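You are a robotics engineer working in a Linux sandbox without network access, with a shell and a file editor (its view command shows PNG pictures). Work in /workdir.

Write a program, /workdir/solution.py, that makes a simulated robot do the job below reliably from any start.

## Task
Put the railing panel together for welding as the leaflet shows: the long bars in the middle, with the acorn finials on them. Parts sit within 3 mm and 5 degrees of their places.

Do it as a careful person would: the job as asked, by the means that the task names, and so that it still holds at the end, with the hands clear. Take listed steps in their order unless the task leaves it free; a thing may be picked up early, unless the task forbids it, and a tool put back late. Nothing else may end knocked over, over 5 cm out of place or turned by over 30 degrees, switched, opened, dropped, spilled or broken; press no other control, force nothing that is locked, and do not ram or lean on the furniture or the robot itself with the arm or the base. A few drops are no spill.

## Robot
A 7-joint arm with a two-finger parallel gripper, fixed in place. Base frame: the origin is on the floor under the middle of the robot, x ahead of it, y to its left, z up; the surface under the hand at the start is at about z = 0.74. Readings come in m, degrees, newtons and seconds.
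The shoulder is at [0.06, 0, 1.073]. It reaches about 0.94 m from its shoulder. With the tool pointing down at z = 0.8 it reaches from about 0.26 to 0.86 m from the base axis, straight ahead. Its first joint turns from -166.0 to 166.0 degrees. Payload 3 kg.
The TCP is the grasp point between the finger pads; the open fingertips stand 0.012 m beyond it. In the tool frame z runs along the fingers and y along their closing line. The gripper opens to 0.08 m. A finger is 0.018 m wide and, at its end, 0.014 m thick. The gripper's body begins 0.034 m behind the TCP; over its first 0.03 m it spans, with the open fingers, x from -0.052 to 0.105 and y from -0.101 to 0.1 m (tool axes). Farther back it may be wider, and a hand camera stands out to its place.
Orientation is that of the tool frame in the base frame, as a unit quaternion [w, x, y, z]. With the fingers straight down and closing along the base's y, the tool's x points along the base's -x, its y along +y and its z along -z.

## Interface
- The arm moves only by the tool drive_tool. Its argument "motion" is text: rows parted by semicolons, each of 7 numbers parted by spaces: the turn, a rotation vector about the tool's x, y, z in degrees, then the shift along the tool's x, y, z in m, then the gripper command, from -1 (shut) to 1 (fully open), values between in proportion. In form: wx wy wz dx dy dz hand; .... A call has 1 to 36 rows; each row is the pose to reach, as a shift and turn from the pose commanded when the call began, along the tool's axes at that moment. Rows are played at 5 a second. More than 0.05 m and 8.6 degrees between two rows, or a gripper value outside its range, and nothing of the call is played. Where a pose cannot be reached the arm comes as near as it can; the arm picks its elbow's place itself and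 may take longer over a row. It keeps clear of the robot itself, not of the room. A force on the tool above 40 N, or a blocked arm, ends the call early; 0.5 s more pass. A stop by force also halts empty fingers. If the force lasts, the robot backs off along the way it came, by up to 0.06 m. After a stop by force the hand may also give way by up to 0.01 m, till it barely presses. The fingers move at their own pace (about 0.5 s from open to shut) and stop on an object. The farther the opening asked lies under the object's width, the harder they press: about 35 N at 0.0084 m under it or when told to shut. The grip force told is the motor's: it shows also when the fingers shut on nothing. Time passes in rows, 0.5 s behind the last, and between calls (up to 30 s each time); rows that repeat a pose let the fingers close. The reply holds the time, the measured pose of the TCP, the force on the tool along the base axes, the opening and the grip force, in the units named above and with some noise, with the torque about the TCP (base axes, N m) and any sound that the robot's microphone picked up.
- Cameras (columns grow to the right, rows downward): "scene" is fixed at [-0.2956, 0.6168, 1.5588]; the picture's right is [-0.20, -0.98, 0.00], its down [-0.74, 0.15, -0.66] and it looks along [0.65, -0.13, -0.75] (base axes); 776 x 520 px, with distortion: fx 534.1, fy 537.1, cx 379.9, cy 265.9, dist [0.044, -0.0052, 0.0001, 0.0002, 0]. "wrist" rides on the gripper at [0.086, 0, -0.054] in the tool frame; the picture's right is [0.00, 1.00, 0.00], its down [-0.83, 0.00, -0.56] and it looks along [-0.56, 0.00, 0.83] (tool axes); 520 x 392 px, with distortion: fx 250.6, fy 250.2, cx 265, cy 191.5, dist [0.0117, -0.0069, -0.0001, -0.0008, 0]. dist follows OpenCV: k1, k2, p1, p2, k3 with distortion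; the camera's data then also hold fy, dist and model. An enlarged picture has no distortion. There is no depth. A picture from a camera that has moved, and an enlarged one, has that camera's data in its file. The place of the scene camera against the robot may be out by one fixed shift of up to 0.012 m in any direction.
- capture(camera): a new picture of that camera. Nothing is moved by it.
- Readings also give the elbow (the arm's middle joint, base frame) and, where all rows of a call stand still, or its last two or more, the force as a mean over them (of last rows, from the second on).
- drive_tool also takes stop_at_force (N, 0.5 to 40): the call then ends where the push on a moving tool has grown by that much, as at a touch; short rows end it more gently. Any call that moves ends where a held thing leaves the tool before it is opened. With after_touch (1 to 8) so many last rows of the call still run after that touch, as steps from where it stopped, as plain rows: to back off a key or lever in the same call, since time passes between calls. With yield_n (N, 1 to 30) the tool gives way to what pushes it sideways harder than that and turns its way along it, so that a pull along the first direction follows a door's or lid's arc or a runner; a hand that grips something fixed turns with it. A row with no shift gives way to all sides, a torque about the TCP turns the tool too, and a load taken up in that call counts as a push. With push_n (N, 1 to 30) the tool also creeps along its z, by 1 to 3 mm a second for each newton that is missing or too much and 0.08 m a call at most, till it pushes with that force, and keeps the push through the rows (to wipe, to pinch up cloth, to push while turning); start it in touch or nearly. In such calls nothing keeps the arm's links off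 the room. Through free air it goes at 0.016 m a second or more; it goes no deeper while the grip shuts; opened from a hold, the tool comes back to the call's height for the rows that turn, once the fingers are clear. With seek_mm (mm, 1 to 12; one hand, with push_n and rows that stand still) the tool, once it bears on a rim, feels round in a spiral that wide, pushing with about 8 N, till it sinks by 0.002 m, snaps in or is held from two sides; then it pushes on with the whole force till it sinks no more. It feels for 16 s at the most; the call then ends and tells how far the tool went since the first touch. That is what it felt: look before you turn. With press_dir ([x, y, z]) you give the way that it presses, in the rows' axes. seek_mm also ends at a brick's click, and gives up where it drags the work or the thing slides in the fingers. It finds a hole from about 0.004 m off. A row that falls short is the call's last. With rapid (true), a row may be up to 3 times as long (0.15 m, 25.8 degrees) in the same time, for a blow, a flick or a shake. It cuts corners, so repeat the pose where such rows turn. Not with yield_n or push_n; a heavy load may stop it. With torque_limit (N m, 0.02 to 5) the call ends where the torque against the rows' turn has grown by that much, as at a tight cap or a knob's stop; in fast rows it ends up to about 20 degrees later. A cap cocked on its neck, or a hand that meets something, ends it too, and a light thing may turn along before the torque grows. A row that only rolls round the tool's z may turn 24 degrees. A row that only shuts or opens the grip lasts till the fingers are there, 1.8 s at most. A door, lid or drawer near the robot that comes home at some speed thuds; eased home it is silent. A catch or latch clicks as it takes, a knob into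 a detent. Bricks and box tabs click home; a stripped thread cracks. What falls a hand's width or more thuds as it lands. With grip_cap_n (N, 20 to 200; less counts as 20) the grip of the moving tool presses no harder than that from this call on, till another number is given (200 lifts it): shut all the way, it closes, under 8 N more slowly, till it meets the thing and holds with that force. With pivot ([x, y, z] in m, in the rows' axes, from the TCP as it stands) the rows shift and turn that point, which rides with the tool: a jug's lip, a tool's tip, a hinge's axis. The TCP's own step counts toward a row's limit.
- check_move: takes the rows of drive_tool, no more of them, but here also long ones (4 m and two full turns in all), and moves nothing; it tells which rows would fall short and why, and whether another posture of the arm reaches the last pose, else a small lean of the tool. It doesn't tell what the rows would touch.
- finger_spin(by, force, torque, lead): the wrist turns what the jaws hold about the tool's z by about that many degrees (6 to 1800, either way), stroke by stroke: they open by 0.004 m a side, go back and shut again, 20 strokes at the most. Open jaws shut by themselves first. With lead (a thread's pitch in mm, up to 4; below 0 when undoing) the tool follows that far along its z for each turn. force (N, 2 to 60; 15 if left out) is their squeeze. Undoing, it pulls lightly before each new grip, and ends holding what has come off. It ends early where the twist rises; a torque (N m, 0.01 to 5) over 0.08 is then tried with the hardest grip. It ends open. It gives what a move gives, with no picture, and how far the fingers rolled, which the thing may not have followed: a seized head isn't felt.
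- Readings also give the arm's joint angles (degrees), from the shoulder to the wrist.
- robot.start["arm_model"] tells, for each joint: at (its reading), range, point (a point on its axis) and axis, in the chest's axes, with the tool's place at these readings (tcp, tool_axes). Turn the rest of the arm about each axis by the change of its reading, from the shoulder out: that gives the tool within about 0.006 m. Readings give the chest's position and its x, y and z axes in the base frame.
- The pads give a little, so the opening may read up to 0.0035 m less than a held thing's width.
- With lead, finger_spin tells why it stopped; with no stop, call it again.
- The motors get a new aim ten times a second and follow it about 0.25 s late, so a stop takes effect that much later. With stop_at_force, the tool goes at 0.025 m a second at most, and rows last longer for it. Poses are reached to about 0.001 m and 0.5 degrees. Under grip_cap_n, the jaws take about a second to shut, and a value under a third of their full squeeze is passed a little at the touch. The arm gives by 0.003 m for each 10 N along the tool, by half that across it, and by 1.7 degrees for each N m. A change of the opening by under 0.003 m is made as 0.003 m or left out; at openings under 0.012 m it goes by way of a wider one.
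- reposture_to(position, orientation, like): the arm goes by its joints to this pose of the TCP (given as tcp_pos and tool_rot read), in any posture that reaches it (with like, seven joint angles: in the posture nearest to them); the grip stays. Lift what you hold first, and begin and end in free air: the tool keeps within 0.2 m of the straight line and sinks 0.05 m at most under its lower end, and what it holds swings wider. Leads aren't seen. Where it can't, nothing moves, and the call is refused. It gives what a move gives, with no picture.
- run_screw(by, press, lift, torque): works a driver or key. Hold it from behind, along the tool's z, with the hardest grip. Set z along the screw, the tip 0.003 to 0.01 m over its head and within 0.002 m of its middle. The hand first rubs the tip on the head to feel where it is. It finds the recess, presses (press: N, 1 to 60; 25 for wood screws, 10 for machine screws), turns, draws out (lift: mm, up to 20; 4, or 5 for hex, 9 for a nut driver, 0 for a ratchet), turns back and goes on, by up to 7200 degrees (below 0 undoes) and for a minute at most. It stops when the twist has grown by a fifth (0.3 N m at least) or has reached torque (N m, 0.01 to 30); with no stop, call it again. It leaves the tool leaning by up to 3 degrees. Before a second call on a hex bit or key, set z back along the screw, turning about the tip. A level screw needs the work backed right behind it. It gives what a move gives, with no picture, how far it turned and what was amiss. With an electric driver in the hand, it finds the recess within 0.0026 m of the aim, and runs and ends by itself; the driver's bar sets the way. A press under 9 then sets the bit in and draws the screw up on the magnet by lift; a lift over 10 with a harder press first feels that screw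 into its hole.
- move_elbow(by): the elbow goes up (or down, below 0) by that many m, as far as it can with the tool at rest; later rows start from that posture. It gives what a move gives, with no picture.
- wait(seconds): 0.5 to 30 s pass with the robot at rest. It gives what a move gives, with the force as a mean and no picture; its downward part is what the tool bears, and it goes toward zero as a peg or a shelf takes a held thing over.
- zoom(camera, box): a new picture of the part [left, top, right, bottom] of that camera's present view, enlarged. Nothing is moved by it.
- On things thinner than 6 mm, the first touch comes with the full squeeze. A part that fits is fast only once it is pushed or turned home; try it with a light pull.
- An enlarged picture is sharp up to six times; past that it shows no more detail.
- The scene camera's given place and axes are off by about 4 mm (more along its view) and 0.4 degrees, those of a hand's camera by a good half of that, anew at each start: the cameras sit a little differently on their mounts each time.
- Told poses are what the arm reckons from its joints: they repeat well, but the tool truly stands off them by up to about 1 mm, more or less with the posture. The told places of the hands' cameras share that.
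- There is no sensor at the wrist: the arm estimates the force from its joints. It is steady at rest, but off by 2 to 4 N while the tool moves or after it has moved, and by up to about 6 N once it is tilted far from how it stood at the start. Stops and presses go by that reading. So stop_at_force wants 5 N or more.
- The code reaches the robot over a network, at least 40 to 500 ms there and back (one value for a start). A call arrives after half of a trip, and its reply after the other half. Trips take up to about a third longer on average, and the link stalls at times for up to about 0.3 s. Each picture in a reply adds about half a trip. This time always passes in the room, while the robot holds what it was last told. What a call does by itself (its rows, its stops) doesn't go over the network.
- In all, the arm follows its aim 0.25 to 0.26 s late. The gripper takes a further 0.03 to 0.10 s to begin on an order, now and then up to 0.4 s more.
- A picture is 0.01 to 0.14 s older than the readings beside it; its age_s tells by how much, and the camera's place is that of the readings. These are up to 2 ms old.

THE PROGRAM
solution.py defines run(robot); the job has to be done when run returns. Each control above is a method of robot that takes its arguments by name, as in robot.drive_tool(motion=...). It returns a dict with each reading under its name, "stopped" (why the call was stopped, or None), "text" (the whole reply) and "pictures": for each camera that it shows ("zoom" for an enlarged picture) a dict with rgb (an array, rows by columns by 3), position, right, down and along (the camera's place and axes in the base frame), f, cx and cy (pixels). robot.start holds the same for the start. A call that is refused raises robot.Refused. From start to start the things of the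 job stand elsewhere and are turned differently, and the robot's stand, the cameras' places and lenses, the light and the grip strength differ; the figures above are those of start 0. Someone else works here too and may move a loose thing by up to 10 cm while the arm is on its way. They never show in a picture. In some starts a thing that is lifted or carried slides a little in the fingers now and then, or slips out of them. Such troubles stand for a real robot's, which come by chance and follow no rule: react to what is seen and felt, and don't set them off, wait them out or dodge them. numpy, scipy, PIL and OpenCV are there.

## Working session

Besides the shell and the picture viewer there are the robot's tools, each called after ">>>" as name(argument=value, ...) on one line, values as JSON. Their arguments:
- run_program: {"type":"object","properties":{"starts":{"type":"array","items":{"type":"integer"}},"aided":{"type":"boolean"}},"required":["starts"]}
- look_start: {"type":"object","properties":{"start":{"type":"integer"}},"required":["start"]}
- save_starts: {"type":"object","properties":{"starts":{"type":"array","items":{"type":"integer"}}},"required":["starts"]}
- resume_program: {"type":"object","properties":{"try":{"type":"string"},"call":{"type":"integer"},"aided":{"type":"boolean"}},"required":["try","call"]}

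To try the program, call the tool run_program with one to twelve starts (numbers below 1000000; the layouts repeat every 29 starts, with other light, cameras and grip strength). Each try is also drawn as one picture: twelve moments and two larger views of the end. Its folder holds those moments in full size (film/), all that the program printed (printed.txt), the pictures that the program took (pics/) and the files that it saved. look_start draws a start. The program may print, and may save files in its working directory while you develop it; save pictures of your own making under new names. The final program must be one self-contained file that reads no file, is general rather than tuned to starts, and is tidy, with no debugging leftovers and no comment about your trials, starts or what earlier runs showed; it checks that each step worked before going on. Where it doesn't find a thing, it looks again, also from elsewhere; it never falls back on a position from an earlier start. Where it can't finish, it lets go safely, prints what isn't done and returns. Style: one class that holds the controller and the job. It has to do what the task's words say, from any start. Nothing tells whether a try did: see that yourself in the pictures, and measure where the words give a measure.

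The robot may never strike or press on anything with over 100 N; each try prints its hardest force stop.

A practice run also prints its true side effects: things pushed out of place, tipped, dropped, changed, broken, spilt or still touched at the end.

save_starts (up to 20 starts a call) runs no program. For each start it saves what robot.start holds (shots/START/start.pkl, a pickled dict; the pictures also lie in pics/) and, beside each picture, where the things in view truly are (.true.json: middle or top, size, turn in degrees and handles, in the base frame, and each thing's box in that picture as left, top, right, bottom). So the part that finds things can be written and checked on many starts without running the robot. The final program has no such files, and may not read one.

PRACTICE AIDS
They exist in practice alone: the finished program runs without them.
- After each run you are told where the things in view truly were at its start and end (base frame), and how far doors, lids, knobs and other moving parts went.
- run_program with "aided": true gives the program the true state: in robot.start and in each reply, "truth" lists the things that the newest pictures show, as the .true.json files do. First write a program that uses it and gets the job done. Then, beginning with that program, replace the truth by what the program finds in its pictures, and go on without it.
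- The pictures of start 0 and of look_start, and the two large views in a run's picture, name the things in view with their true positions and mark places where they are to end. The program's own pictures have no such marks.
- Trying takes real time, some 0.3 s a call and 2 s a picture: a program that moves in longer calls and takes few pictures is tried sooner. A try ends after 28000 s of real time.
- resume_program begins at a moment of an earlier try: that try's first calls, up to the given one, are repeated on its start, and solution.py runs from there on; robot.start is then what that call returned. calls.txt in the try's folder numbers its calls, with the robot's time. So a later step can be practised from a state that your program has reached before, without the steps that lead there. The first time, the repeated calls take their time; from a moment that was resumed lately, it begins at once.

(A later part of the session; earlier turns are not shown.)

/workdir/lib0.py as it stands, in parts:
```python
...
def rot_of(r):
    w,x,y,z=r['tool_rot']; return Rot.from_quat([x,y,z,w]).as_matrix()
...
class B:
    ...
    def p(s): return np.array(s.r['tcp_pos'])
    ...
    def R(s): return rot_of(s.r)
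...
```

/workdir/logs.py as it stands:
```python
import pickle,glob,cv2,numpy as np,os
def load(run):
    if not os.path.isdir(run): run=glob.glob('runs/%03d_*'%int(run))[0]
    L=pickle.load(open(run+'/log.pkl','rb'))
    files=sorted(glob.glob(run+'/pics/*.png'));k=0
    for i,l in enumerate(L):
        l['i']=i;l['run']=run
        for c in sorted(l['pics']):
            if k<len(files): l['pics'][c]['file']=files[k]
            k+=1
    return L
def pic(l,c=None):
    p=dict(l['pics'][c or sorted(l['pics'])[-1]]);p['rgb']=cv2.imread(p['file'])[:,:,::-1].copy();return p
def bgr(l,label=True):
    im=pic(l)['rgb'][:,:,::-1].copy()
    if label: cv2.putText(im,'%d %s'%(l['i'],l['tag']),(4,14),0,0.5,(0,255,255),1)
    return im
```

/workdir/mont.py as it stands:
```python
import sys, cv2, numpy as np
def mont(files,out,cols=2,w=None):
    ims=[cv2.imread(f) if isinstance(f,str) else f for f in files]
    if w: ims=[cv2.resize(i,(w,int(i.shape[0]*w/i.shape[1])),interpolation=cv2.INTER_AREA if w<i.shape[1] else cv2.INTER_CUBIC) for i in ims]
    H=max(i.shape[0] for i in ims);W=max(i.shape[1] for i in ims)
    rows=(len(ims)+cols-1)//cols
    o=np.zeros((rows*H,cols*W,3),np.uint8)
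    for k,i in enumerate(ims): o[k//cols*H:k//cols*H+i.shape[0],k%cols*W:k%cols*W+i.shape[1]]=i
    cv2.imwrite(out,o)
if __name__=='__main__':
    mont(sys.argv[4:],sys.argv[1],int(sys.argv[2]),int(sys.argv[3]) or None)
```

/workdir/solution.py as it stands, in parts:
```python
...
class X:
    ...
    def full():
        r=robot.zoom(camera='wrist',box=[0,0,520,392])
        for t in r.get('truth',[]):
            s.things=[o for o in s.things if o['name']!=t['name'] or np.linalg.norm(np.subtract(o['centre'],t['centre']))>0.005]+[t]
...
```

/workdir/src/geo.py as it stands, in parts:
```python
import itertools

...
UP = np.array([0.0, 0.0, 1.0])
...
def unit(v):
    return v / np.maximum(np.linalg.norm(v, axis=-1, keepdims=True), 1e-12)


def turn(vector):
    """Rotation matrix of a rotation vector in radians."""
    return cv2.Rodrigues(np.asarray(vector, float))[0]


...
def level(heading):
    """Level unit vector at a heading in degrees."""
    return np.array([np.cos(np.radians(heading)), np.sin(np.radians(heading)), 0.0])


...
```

View /workdir/v/a.png

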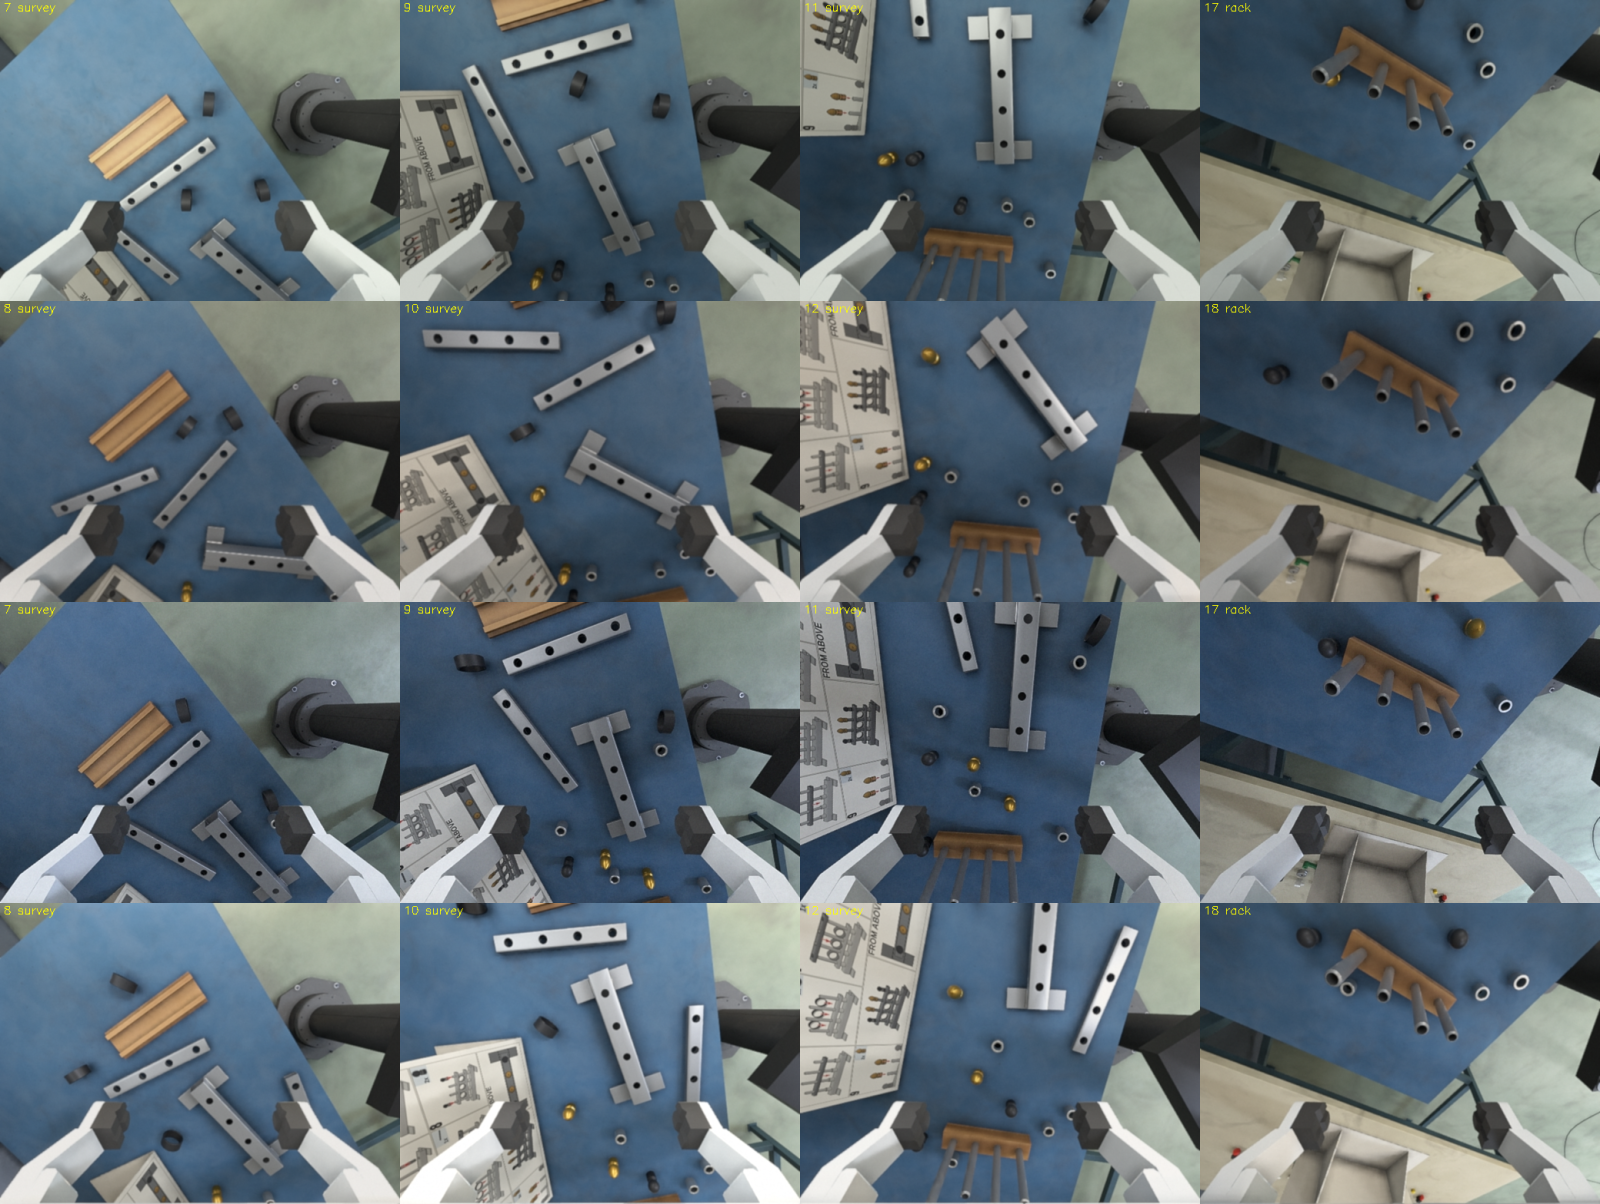

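View /workdir/v/b.png

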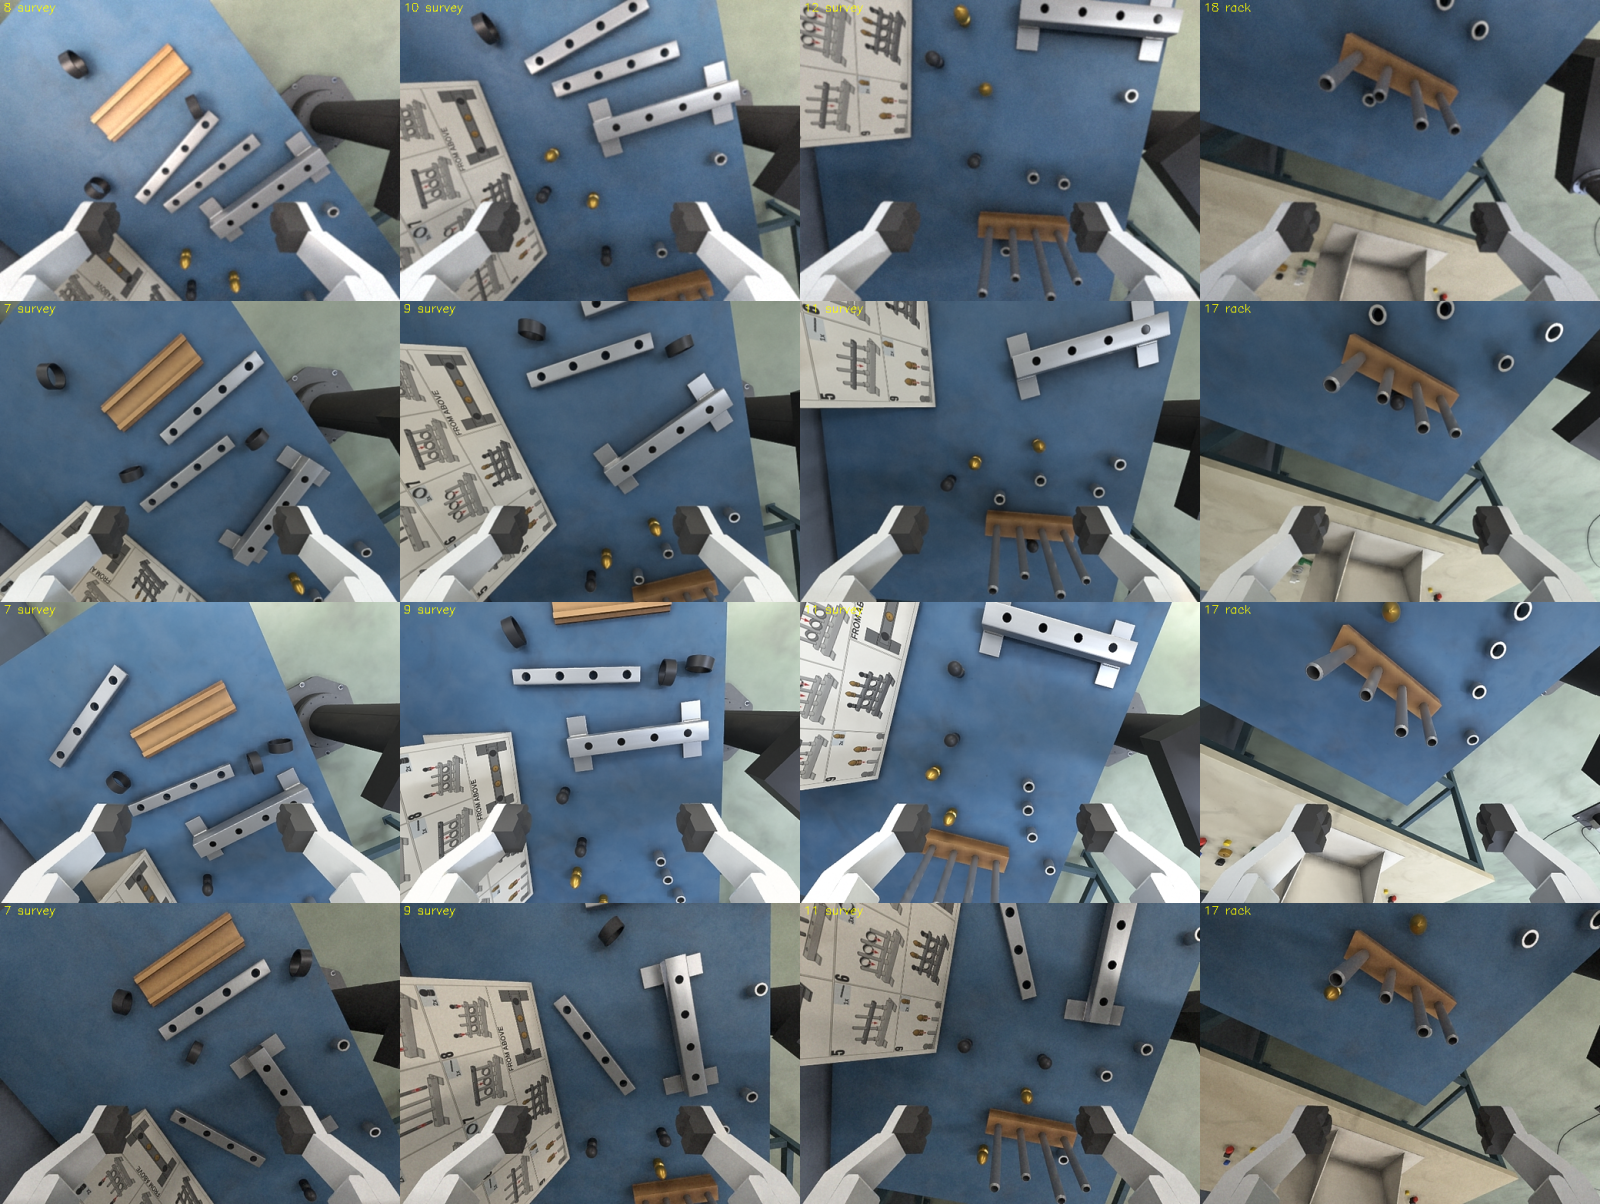

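```bash
cd /workdir
cat > src/shapes.py <<'E'
def box(low, high, axes=np.eye(3)):
    low, high = np.array(low, float), np.array(high, float)
    return Record(round=False, centre=(low + high) / 2, half=(high - low) / 2)


def circle_edges(centre, radius, below, above, sharp, count=48):
    """Edges round a level circle between two faces, each given by its (outward, upward) normal."""
    out = np.array([level(a) for a in (np.arange(count) + 0.5) * 360 / count])
    faces = [n[0] * out + n[1] * UP for n in (below, above)]
    return np.column_stack([centre + radius * out, np.cross(UP, out), *faces, np.full(count, sharp)])


def line_edges(a, b, one, other, sharp, step=0.004):
    """Edges along a straight line between two faces."""
    a, b = np.array(a, float), np.array(b, float)
    count = max(1, round(np.linalg.norm(b - a) / step))
    points = a + np.outer((np.arange(count) + 0.5) / count, b - a)
    return np.column_stack([points, np.tile([*unit(b - a), *one, *other, sharp], (count, 1))])


def turned_shape(profile, tone, bore=0.0, socket=0.0, step=0.002):
    """A body of revolution about z from its outer (radius, height) profile in mm, centred on its middle."""
    profile = np.array(profile, float) / 1000
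    profile[:, 1] -= profile[-1, 1] / 2
    run = unit(np.diff(profile, axis=0))
    normals = [(0, -1), *np.column_stack([run[:, 1], -run[:, 0]]), (0, 1)]
    edges = []
    for (r, z), below, above in zip(profile, normals, normals[1:]):
        edges.append(circle_edges(z * UP, r, below, above, np.dot(below, above) < 0.85))
    for (r0, z0), (r1, z1), n in zip(profile, profile[1:], normals[1:]):
        for a in np.arange(0, 360, 7.5):
            faces = [n[0] * level(a + side) + n[1] * UP for side in (-3.75, 3.75)]
            edges.append(line_edges(r0 * level(a) + z0 * UP, r1 * level(a) + z1 * UP, *faces, False, step))
    half = profile[-1, 1]
    if bore or socket:
        edges.append(circle_edges(-half * UP, bore or socket, (0, -1), (-1, 0), True))
    if bore:
        edges.append(circle_edges(half * UP, bore, (0, 1), (-1, 0), True))
    solid = Record(round=True, radii=profile[:, 0], heights=profile[:, 1], bore=bore)
    size = np.array([profile[:, 0].max(), profile[:, 0].max(), half])
    return Record(solids=[solid], edges=np.vstack(edges), tone=tone, half=size, reach=np.linalg.norm(size[1:]))


def box_edges(solid, rounding=0.0):
    """Edges of a box; those along x may be rounded."""
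    edges = []
    for axis in range(3):
        along, one, other = np.roll(np.eye(3), -axis, axis=0)
        for a, b in itertools.product((one, -one), (other, -other)):
            middle, span = solid.centre + (a + b) * solid.half, along * solid.half
            if axis or not rounding:
                edges.append(line_edges(middle - span, middle + span, a, b, True))
                continue
            fan = [a * np.cos(t) + b * np.sin(t) for t in np.linspace(0, np.pi / 2, 7)]
            for n0, n1 in zip(fan, fan[1:]):
                point = middle + rounding * (unit(n0 + n1) - a - b)
                edges.append(line_edges(point - span, point + span, n0, n1, False))
    return edges


def block_shape(boxes, tone, rounding=0.0, holes=(), hole=0.0, faces=(1,)):
    """A body of boxes, the first of which may be rounded and drilled from above."""
    edges = box_edges(boxes[0], rounding) + [e for solid in boxes[1:] for e in box_edges(solid)]
    for x, side in itertools.product(holes, faces):
        centre = boxes[0].centre + [x, 0, side * boxes[0].half[2]]
        edges.append(circle_edges(centre, hole, (0, side), (0, side), True, 32))
    size = np.max([np.abs(solid.centre) + solid.half for solid in boxes], axis=0)
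    return Record(solids=boxes, edges=np.vstack(edges), tone=tone, half=size, reach=np.linalg.norm(size))


def bar_shape(length):
    return turned_shape([(6.3, 0), (8, 2), (8, length - 2), (6.3, length)], "steel", bore=0.006, step=0.004)


PITCH = 0.0665
HOLES = PITCH * np.array([-1.5, -0.5, 0.5, 1.5])
RACK_HOLES = 0.05 * np.array([-1.5, -0.5, 0.5, 1.5])
SOCKET = [(12, 0), (12, 15), (7, 20)]
BALL = [(14 * np.sin(a), 33 - 14 * np.cos(a)) for a in np.radians(np.linspace(32, 177, 16))]
ACORN = [(10, 22), (12.5, 25.5), (13.5, 30), (13, 34), (11.5, 38), (9, 42), (5.5, 46), (1.8, 49)]
SHAPES = {
    "long bar": bar_shape(180),
    "short bar": bar_shape(152),
    "sleeve": turned_shape([(12.5, 0), (12.5, 25)], "steel", bore=0.0087),
    "ring": turned_shape([(24, 0), (24, 20)], "black", bore=0.0215),
    "ball finial": turned_shape(SOCKET + BALL, "black", socket=0.0086),
    "acorn finial": turned_shape(SOCKET + ACORN, "brass", socket=0.0086),
    "rail": block_shape([box([-0.125, -0.015, -0.0075], [0.125, 0.015, 0.0075])], "steel", 0.002, HOLES, 0.0087, (1, -1)),
    "base": block_shape([box([-0.14, -0.02, 0.006], [0.14, 0.02, 0.036]), box([-0.14, -0.06, 0], [-0.1, 0.06, 0.006]),
                         box([0.1, -0.06, 0], [0.14, 0.06, 0.006])], "steel", 0.003, HOLES, 0.0084),
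    "rack": block_shape([box([-0.1, -0.022, 0], [0.1, 0.022, 0.035])], "wood"),
    "tray": block_shape([box([-0.1, -0.03, 0], [0.1, 0.03, 0.012])], "wood"),
}


def thing(kind, p, axes=np.eye(3), shape=None):
    return Record(kind=kind, shape=shape or SHAPES[kind], p=np.array(p, float), axes=np.array(axes, float))


def distance(body, points, hollow=False):
    """Signed distance of points from a body; never more than the true one."""
    local = (points - body.p) @ body.axes
    gaps = []
    for solid in body.shape.solids:
        if solid.round:
            r, z = np.hypot(local[..., 0], local[..., 1]), local[..., 2]
            side, end = r - np.interp(z, solid.heights, solid.radii), np.abs(z) - solid.heights[-1]
            if hollow and solid.bore:
                side = np.maximum(side, solid.bore - r)
            over = np.stack([side, end], axis=-1)
        else:
            over = np.abs(local - solid.centre) - solid.half
        gaps.append(np.linalg.norm(np.maximum(over, 0), axis=-1) + np.minimum(over.max(axis=-1), 0))
    return np.min(gaps, axis=0)


def finger_boxes(opening):
    """The two fingers in tool axes."""
    steps = [(0.009, 0.0, 0.014, -0.009, 0.012), (0.0095, 0.006, 0.023, -0.02, -0.007), (0.0105, 0.012, 0.029, -0.036, -0.017)]
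    return [box([-x, min(s * (opening / 2 + y0), s * (opening / 2 + y1)), z0],
                [x, max(s * (opening / 2 + y0), s * (opening / 2 + y1)), z1])
            for x, y0, y1, z0, z1 in steps for s in (-1, 1)]


PALM = [box([-0.02, -0.101, -0.052], [0.02, 0.101, -0.034]), box([-0.024, -0.102, -0.075], [0.024, 0.102, -0.052]),
        box([-0.032, -0.104, -0.125], [0.032, 0.104, -0.075]), box([-0.052, -0.017, -0.086], [-0.028, 0.017, -0.0445]),
        box([0.068, -0.015, -0.08], [0.105, 0.015, -0.047]), box([0.08, -0.015, -0.047], [0.098, 0.015, -0.038]),
        box([0.03, -0.006, -0.11], [0.075, 0.006, -0.072]), box([-0.085, -0.04, -0.16], [0.045, 0.04, -0.105])]


def loose_shape(boxes):
    size = np.max([np.abs(solid.centre) + solid.half for solid in boxes], axis=0)
    return Record(solids=boxes, half=size, reach=np.linalg.norm(size))


E
cat > src/vision.py <<'E'
def project(view, points):
    """Pixels and depths of points."""
    local = (points - view.eye) @ view.axes
    depth = np.maximum(local[..., 2], 1e-3)
    return view.centre + view.f * local[..., :2] / depth[..., None], depth


def pixel_motion(view, points, motion):
    """How far the pixels of points move when the points make a small motion."""
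    return (project(view, points + 1e-4 * motion)[0] - project(view, points)[0]) / 1e-4


def in_frame(view, pixels, border=2):
    height, width = view.rgb.shape[:2]
    return (pixels >= border).all(axis=-1) & (pixels[..., 0] < width - 1 - border) & (pixels[..., 1] < height - 1 - border)


def hidden(points, eye, body, margin):
    """Which points are hidden from the eye by a body."""
    rays = unit(eye - points)
    nearest = ((body.p - points) * rays).sum(axis=1)
    close = np.linalg.norm(points + rays * nearest[:, None] - body.p, axis=1) < body.shape.reach + margin + 0.001
    result = np.zeros(len(points), bool)
    if close.any():
        steps = nearest[close, None] + np.arange(-body.shape.reach, body.shape.reach, 0.002)
        ahead = (steps > 0.0005) & (steps < np.linalg.norm(eye - points[close], axis=1)[:, None])
        gaps = distance(body, points[close, None] + steps[..., None] * rays[close, None], hollow=True)
        result[close] = ((gaps < margin) & ahead).any(axis=1)
    return result


def outline(body, view, others=()):
    """Points on the visible edges of a body, and the picture's unit normals across them."""
    edges = body.shape.edges
    sight = (view.eye - body.p) @ body.axes - edges[:, :3]
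    one, other = (edges[:, 6:9] * sight).sum(axis=1) > 0, (edges[:, 9:12] * sight).sum(axis=1) > 0
    keep = (one != other) | ((edges[:, 12] > 0) & one)
    edges, sight = edges[keep], sight[keep]
    tangents = np.where(edges[:, 12:] > 0, edges[:, 3:6], unit(np.cross(edges[:, 6:9] + edges[:, 9:12], sight)))
    points, tangents = body.p + edges[:, :3] @ body.axes.T, tangents @ body.axes.T
    seen = ~hidden(points, view.eye, body, -0.0003)
    for cover in others:
        seen[seen] = ~hidden(points[seen], view.eye, cover, 0.0003)
    along = unit(pixel_motion(view, points[seen], tangents[seen]))
    return points[seen], np.column_stack([along[:, 1], -along[:, 0]])


def silhouette(view, bodies):
    """Mask of the pixels that bodies cover."""
    total = np.zeros(view.rgb.shape[:2], np.uint8)
    rim = np.array([level(a) for a in range(0, 360, 15)])
    signs = np.array(list(itertools.product((-1, 1), repeat=3)))

    def hull_mask(body, pieces):
        mask = np.zeros_like(total)
        for piece in pieces:
            pixels, depth = project(view, body.p + piece @ body.axes.T)
            if depth.max() > 0.01:
                hull = cv2.convexHull(np.clip(pixels * 16, -1e6, 1e6).astype(np.int32))
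                cv2.fillConvexPoly(mask, hull, 1, shift=4)
        return mask

    for body in bodies:
        for solid in body.shape.solids:
            if not solid.round:
                total |= hull_mask(body, [solid.centre + signs * solid.half])
                continue
            rings = [r * rim + z * UP for r, z in zip(solid.radii, solid.heights)]
            mask = hull_mask(body, [np.vstack(pair) for pair in zip(rings, rings[1:])])
            if solid.bore > 0.02:
                ends = [hull_mask(body, [solid.bore * rim + z * UP]) for z in solid.heights[[0, -1]]]
                mask &= 1 - (ends[0] & ends[1])
            total |= mask
    return total > 0


def sample(image, pixels):
    """Bilinear look-up at a two-dimensional array of pixels."""
    return cv2.remap(image, pixels.astype(np.float32), None, cv2.INTER_LINEAR, borderMode=cv2.BORDER_CONSTANT)


def smoothed(view, sigma):
    """The picture on a scale on which edges in light and shade weigh alike."""
    return cv2.GaussianBlur(np.sqrt(view.rgb.astype(np.float32) + 8), (0, 0), sigma)


def edge_field(view, sigma):
    """Per pixel, the doubled direction of its edge, of length near 1 on any clear edge."""
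    if sigma not in view.fields:
        image = smoothed(view, sigma)
        gx, gy = (cv2.Sobel(image, cv2.CV_32F, *d, scale=sigma / 8) for d in ((1, 0), (0, 1)))
        xx, yy, xy = (gx * gx).sum(axis=2), (gy * gy).sum(axis=2), (gx * gy).sum(axis=2)
        image = None
        view.fields[sigma] = np.dstack([xx - yy, 2 * xy]) / (xx + yy + 0.2 ** 2)[..., None]
    return view.fields[sigma]


def slide(body, view, others, directions, radius):
    """Moves a body along two directions to where its edges match best; returns it with the match (0 to 1)."""
    points, normals = outline(body, view, others)
    if len(points) < 12:
        return body, 0.0
    pick = np.linspace(0, len(points) - 1, min(len(points), 200)).astype(int)
    points, normals = points[pick], normals[pick]
    pixels, depth = project(view, points)
    scale = view.f / np.median(depth)
    sigma = float(np.clip(2.0 ** np.round(np.log2(max(radius / 14, 0.0005) * scale)), 1, 8))
    count = int(np.ceil(radius * scale / sigma))
    grid = np.array([g for g in itertools.product(range(-count, count + 1), repeat=2) if np.hypot(*g) <= count + 0.5])
    grid = grid * sigma / scale
    moves = np.stack([pixel_motion(view, points, d) for d in directions], axis=1)
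    where = pixels + np.einsum("gk,pkc->gpc", grid, moves)
    doubled = np.column_stack([normals[:, 0] ** 2 - normals[:, 1] ** 2, 2 * normals[:, 0] * normals[:, 1]])
    usable = sample(view.usable, where)
    match = ((sample(edge_field(view, sigma), where) * doubled).sum(axis=2) * usable).sum(axis=1)
    match /= np.maximum(usable.sum(axis=1), 0.4 * len(points))
    best = match.argmax()
    return thing(body.kind, body.p + grid[best] @ np.array(directions), body.axes), float(match[best])


def find_edges(view, points, normals, window):
    """For each outline point, the offset in pixels to the picture's nearest clear edge, and a weight."""
    if "smooth" not in view.fields:
        view.fields["smooth"] = smoothed(view, 0.9)
    pixels = project(view, points)[0]
    steps = np.arange(-np.ceil(window) - 2, np.ceil(window) + 2.1, 0.5)
    line = pixels[:, None] + steps[:, None] * normals[:, None]
    along = np.column_stack([-normals[:, 1], normals[:, 0]])[:, None]
    colours = np.mean([sample(view.fields["smooth"], line + k * along) for k in (-1.5, 0, 1.5)], axis=0)
    strength, steps = np.linalg.norm(colours[:, 2:] - colours[:, :-2], axis=2), steps[1:-1]
    left, middle, right = strength[:, :-2], strength[:, 1:-1], strength[:, 2:]
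    clear = middle ** 2 / (middle ** 2 + 0.2 ** 2)
    merit = ((middle >= left) & (middle > right)) * clear * middle ** 0.25 * np.exp(-(steps[1:-1] / window) ** 2)
    row, best = np.arange(len(points)), merit.argmax(axis=1)
    a, b, c = left[row, best], middle[row, best], right[row, best]
    offsets = steps[1:-1][best] + 0.25 * np.clip((c - a) / np.maximum(2 * b - a - c, 1e-6), -1, 1)
    usable = (sample(view.usable, line[:, [0, -1]]) > 0.99).all(axis=1)
    return offsets, clear[row, best] * (merit[row, best] > 0) * usable, usable


def fit(body, view, others, shifts, turns=(), window=0.002):
    """Fits a body to the picture's edges by (direction, spread) shifts and turns; returns it with the share that fits."""
    freedoms = [(np.array(d) * spread, np.zeros(3)) for d, spread in shifts]
    freedoms += [(np.zeros(3), np.array(d) * np.radians(spread)) for d, spread in turns]
    linear, angular = (np.array(column) for column in zip(*freedoms))
    start, amounts, share = body, np.zeros(len(freedoms)), 0.0
    for narrowing in (1, 0.6, 0.35, 0.2):
        points, normals = outline(body, view, others)
        if len(points) < 12:
            return start, 0.0
        scale = view.f / np.median(project(view, points)[1])
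        tolerance = max(0.7, 0.0002 * scale)
        span = max(window * narrowing * scale, 1.8 * tolerance)
        offsets, weights, usable = find_edges(view, points, normals, span)
        slopes = np.column_stack([(pixel_motion(view, points, v + np.cross(w, points - body.p)) * normals).sum(axis=1)
                                  for v, w in freedoms])
        step = np.zeros(len(freedoms))
        for width in np.geomspace(span, max(tolerance, span / 3), 6):
            trust = 0.2 * weights / (1 + ((offsets - slopes @ step) / width) ** 2) ** 2 / tolerance ** 2
            step = np.linalg.solve((slopes.T * trust) @ slopes + np.eye(len(step)), (slopes.T * trust) @ offsets - amounts)
        amounts += step
        body = thing(body.kind, start.p + amounts @ linear, turn(amounts @ angular) @ start.axes)
        fits = weights * (np.abs(offsets - slopes @ step) < 1.5 * tolerance)
        share = fits.sum() / max(usable.sum(), 0.3 * len(points), 20)
    return body, float(share)


E
sed -i 's/^import itertools$/import itertools\nfrom types import SimpleNamespace as Record/' src/geo.py
cat > vt.py <<'E'
import sys
for f in ('geo','shapes','vision'): exec(open(f'/workdir/src/{f}.py').read())
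from logs import *; from mont import mont
from lib0 import rot_of
NAMES={'railing base':'base','short round bar':'short bar','long round bar':'long bar','spacer sleeve':'sleeve','ball finial':'ball finial','acorn finial':'acorn finial','drilled rail':'rail','tube ring':'ring'}
def from_truth(t):
    k=NAMES[t['name']];p=np.array(t['centre']);R=turn(UP*np.radians(t['yaw']))
    if k=='ring': R=R@turn([np.pi/2,0,0])
    if k=='base': p[2]=0.74
    if k in('sleeve','ball finial','acorn finial','rail') and p[2]<0.77: p[2]=0.74+SHAPES[k].half[2]
    return thing(k,p,R)
def mkview(l,cal=np.zeros(6)):
    c=pic(l);A=np.column_stack([c['right'],c['down'],c['along']])
    v=Record(rgb=c['rgb'],eye=c['position']+A@cal[:3],axes=A@turn(cal[3:]),told=(c['position'],A),f=c['f'],centre=np.array([c['cx'],c['cy']]),fields={})
    v.hand=thing('hand',l['tcp'],rot_of({'tool_rot':l['rot']}),loose_shape(finger_boxes(l['width'])+PALM[:1]))
    m=cv2.dilate(silhouette(v,[v.hand]).astype(np.uint8),np.ones((5,5),np.uint8))
    v.usable=(1-m).astype(np.float32);v.usable[[0,1,-1,-2]]=0;v.usable[:,[0,1,-1,-2]]=0
    return v
def draw(v,bodies,others=(),k=2,im=None,col=(0,255,0)):
    if im is None:
        im=v.rgb[:,:,::-1].copy();im[v.usable<.5]=im[v.usable<.5]*[1,1,.6];im=cv2.resize(im,None,fx=k,fy=k,interpolation=cv2.INTER_CUBIC)
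    for b in bodies:
        P,N=outline(b,v,[o for o in others if o is not b])
        for u in project(v,P)[0]:
            if abs(u).max()<3000: cv2.circle(im,tuple(((u+.5)*k*16-8).astype(int)),14,col,-1,cv2.LINE_AA,4)
    return im
X_,Y_=np.eye(3)[:2]
E
python3 - <<'E'
exec(open('vt.py').read())
import time
L=load(4);ims=[]
for i,kind in ((187,'ball finial'),(213,'acorn finial'),(75,'sleeve'),(28,'long bar')):
    l=L[i];v=mkview(l)
    T=[from_truth(t) for t in l['reply']['truth'] if NAMES[t['name']]==kind];b=min(T,key=lambda b:np.linalg.norm((b.p-l['tcp'])[:2]))
    t0=time.time();b1,m=slide(b,v,[],[X_,Y_],0.008);t1=time.time();b2,s=fit(b1,v,[],[(X_,.003),(Y_,.003),(UP,.002)]);print(kind,m,s,np.round((b2.p-b.p)*1e3,2),t1-t0,time.time()-t1)
    ims.append(draw(v,[b2])[:,220:820])
mont(ims,'v/a.png',4,450)
E
```

```text
ball finial 0.8469363138960693 0.9138123648507255 [-0.17 -1.91 -3.77] 0.03291726112365723 0.011237144470214844
acorn finial 0.7597284394152569 0.7334759051983173 [-0.83 -2.29 -2.33] 0.029827594757080078 0.011157989501953125
sleeve 0.8763049543686453 0.8574837239583334 [ 0.59 -1.77 -4.1 ] 0.02637004852294922 0.007871150970458984
long bar 0.8688393074660973 0.8755265996697243 [-3.12  0.39 -3.  ] 0.03235745429992676 0.018978357315063477
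```

View /workdir/v/a.png

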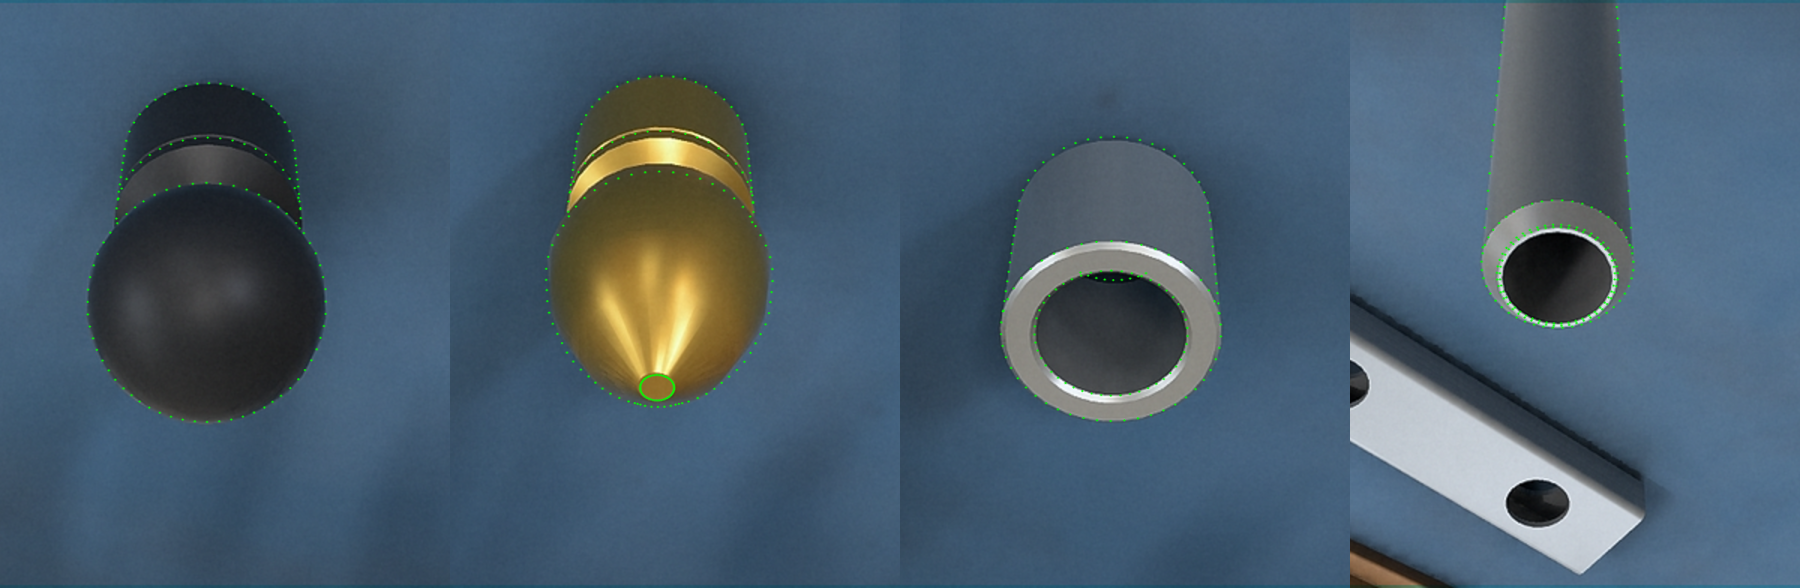

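```bash
cd /workdir && ls -la . src runs && cat src/geo.py
```

```text
.:
total 76
drwxr-xr-x  8 agent agent 4096 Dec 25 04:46 .
drwxr-xr-x 22 root  root  4096 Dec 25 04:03 ..
-rw-r--r--  1 agent agent 2293 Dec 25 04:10 lib0.py
-rw-r--r--  1 agent agent  689 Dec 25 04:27 logs.py
-rw-r--r--  1 agent agent 1652 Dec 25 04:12 meas.py
-rw-r--r--  1 agent agent  636 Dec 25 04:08 mont.py
-rw-r--r--  1 agent agent 1078 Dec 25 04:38 ov.py
drwxr-xr-x  2 agent agent 4096 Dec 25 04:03 pics
drwxr-xr-x 15 agent agent 4096 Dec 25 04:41 runs
drwxr-xr-x 17 agent agent 4096 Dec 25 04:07 shots
-rw-r--r--  1 agent agent 8642 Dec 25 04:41 solution.py
drwxr-xr-x  2 agent agent 4096 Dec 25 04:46 src
drwxr-xr-x  3 agent agent 4096 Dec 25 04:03 start0
-rw-r--r--  1 agent agent  434 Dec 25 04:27 t1.py
drwxr-xr-x  2 agent agent 4096 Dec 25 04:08 v
-rw-r--r--  1 agent agent 1673 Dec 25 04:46 vt.py

runs:
total 60
drwxr-xr-x 15 agent agent 4096 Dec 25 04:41 .
drwxr-xr-x  8 agent agent 4096 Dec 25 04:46 ..
drwxr-xr-x  4 agent agent 4096 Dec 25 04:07 002_start0
drwxr-xr-x  4 agent agent 4096 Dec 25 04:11 003_start0
drwxr-xr-x  4 agent agent 4096 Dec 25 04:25 004_start14
drwxr-xr-x  3 agent agent 4096 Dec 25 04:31 005_start14
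drwxr-xr-x  4 agent agent 4096 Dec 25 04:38 006_start14
drwxr-xr-x  4 agent agent 4096 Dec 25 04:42 007_start0
drwxr-xr-x  4 agent agent 4096 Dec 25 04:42 007_start1
drwxr-xr-x  4 agent agent 4096 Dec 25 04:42 007_start10
drwxr-xr-x  4 agent agent 4096 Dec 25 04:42 007_start13
drwxr-xr-x  4 agent agent 4096 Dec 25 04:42 007_start3
drwxr-xr-x  4 agent agent 4096 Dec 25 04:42 007_start6
drwxr-xr-x  4 agent agent 4096 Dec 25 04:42 007_start7
drwxr-xr-x  4 agent agent 4096 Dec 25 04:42 007_start9

src:
total 56
drwxr-xr-x 2 agent agent 4096 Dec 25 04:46 .
drwxr-xr-x 8 agent agent 4096 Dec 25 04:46 ..
-rw-r--r-- 1 agent agent  745 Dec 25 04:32 cam14.py
-rw-r--r-- 1 agent agent 3322 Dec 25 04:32 exp1.py
-rw-r--r-- 1 agent agent 3444 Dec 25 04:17 exp1b.py
-rw-r--r-- 1 agent agent 1036 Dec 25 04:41 exp2.py
-rw-r--r-- 1 agent agent 2301 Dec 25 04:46 geo.py
-rw-r--r-- 1 agent agent 1011 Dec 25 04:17 rec.py
-rw-r--r-- 1 agent agent 7090 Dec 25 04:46 shapes.py
-rw-r--r-- 1 agent agent  271 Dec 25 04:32 tail.py
-rw-r--r-- 1 agent agent 8767 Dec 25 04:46 vision.py
import itertools
from types import SimpleNamespace as Record

import cv2
import numpy as np
from scipy import ndimage
from scipy.optimize import least_squares
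from scipy.spatial.transform import Rotation

UP = np.array([0.0, 0.0, 1.0])
SHOULDER = np.array([0.06, 0.0, 1.073])
UPPER_ARM, FOREARM, WRIST_OFFSET, WRIST_TO_TCP = 0.3266, 0.3928, 0.088, 0.207


def unit(v):
    return v / np.maximum(np.linalg.norm(v, axis=-1, keepdims=True), 1e-12)


def turn(vector):
    """Rotation matrix of a rotation vector in radians."""
    return cv2.Rodrigues(np.asarray(vector, float))[0]


def turn_vector(matrix):
    return Rotation.from_matrix(matrix).as_rotvec()


def level(heading):
    """Level unit vector at a heading in degrees."""
    return np.array([np.cos(np.radians(heading)), np.sin(np.radians(heading)), 0.0])


def heading_of(v):
    return float(np.degrees(np.arctan2(v[1], v[0])))


def wrap(angle, period=360.0):
    return (angle + period / 2) % period - period / 2


def pointing(heading, pitch=0.0, roll=0.0):
    """Tool axes with the camera side toward `heading`; a positive pitch swings the fingertips that way."""
    x = level(heading)
    straight = np.column_stack([x, np.cross(-UP, x), -UP])
    return straight @ turn([np.radians(roll), 0, 0]) @ turn([0, np.radians(pitch), 0])


def bearing(p):
    return heading_of(p - SHOULDER)


def posture(p, axes):
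    """Elbow, wrist, wrist axis, stretch and last joint angle of the elbow-up arm at a tool pose."""
    z = axes[:, 2]
    back = p - WRIST_TO_TCP * z
    forearm = level(bearing(back)) - 0.3 * UP
    for _ in range(4):
        offset = unit(forearm - (forearm @ z) * z)
        wrist = back - WRIST_OFFSET * offset
        stretch = np.linalg.norm(wrist - SHOULDER)
        out = (wrist - SHOULDER) / stretch
        over = unit(UP - out[2] * out)
        span = min(stretch, UPPER_ARM + FOREARM)
        along = (UPPER_ARM ** 2 - FOREARM ** 2 + span ** 2) / (2 * span)
        elbow = SHOULDER + along * out + np.sqrt(max(UPPER_ARM ** 2 - along ** 2, 0.0)) * over
        link = unit(wrist - elbow)
        forearm = 0.978 * link - 0.21 * unit(UP - link[2] * link)
    last = wrap(np.degrees(np.arctan2(offset @ axes[:, 1], -offset @ axes[:, 0])) + 45) - 45
    return elbow, wrist, np.cross(z, offset), stretch, last
```

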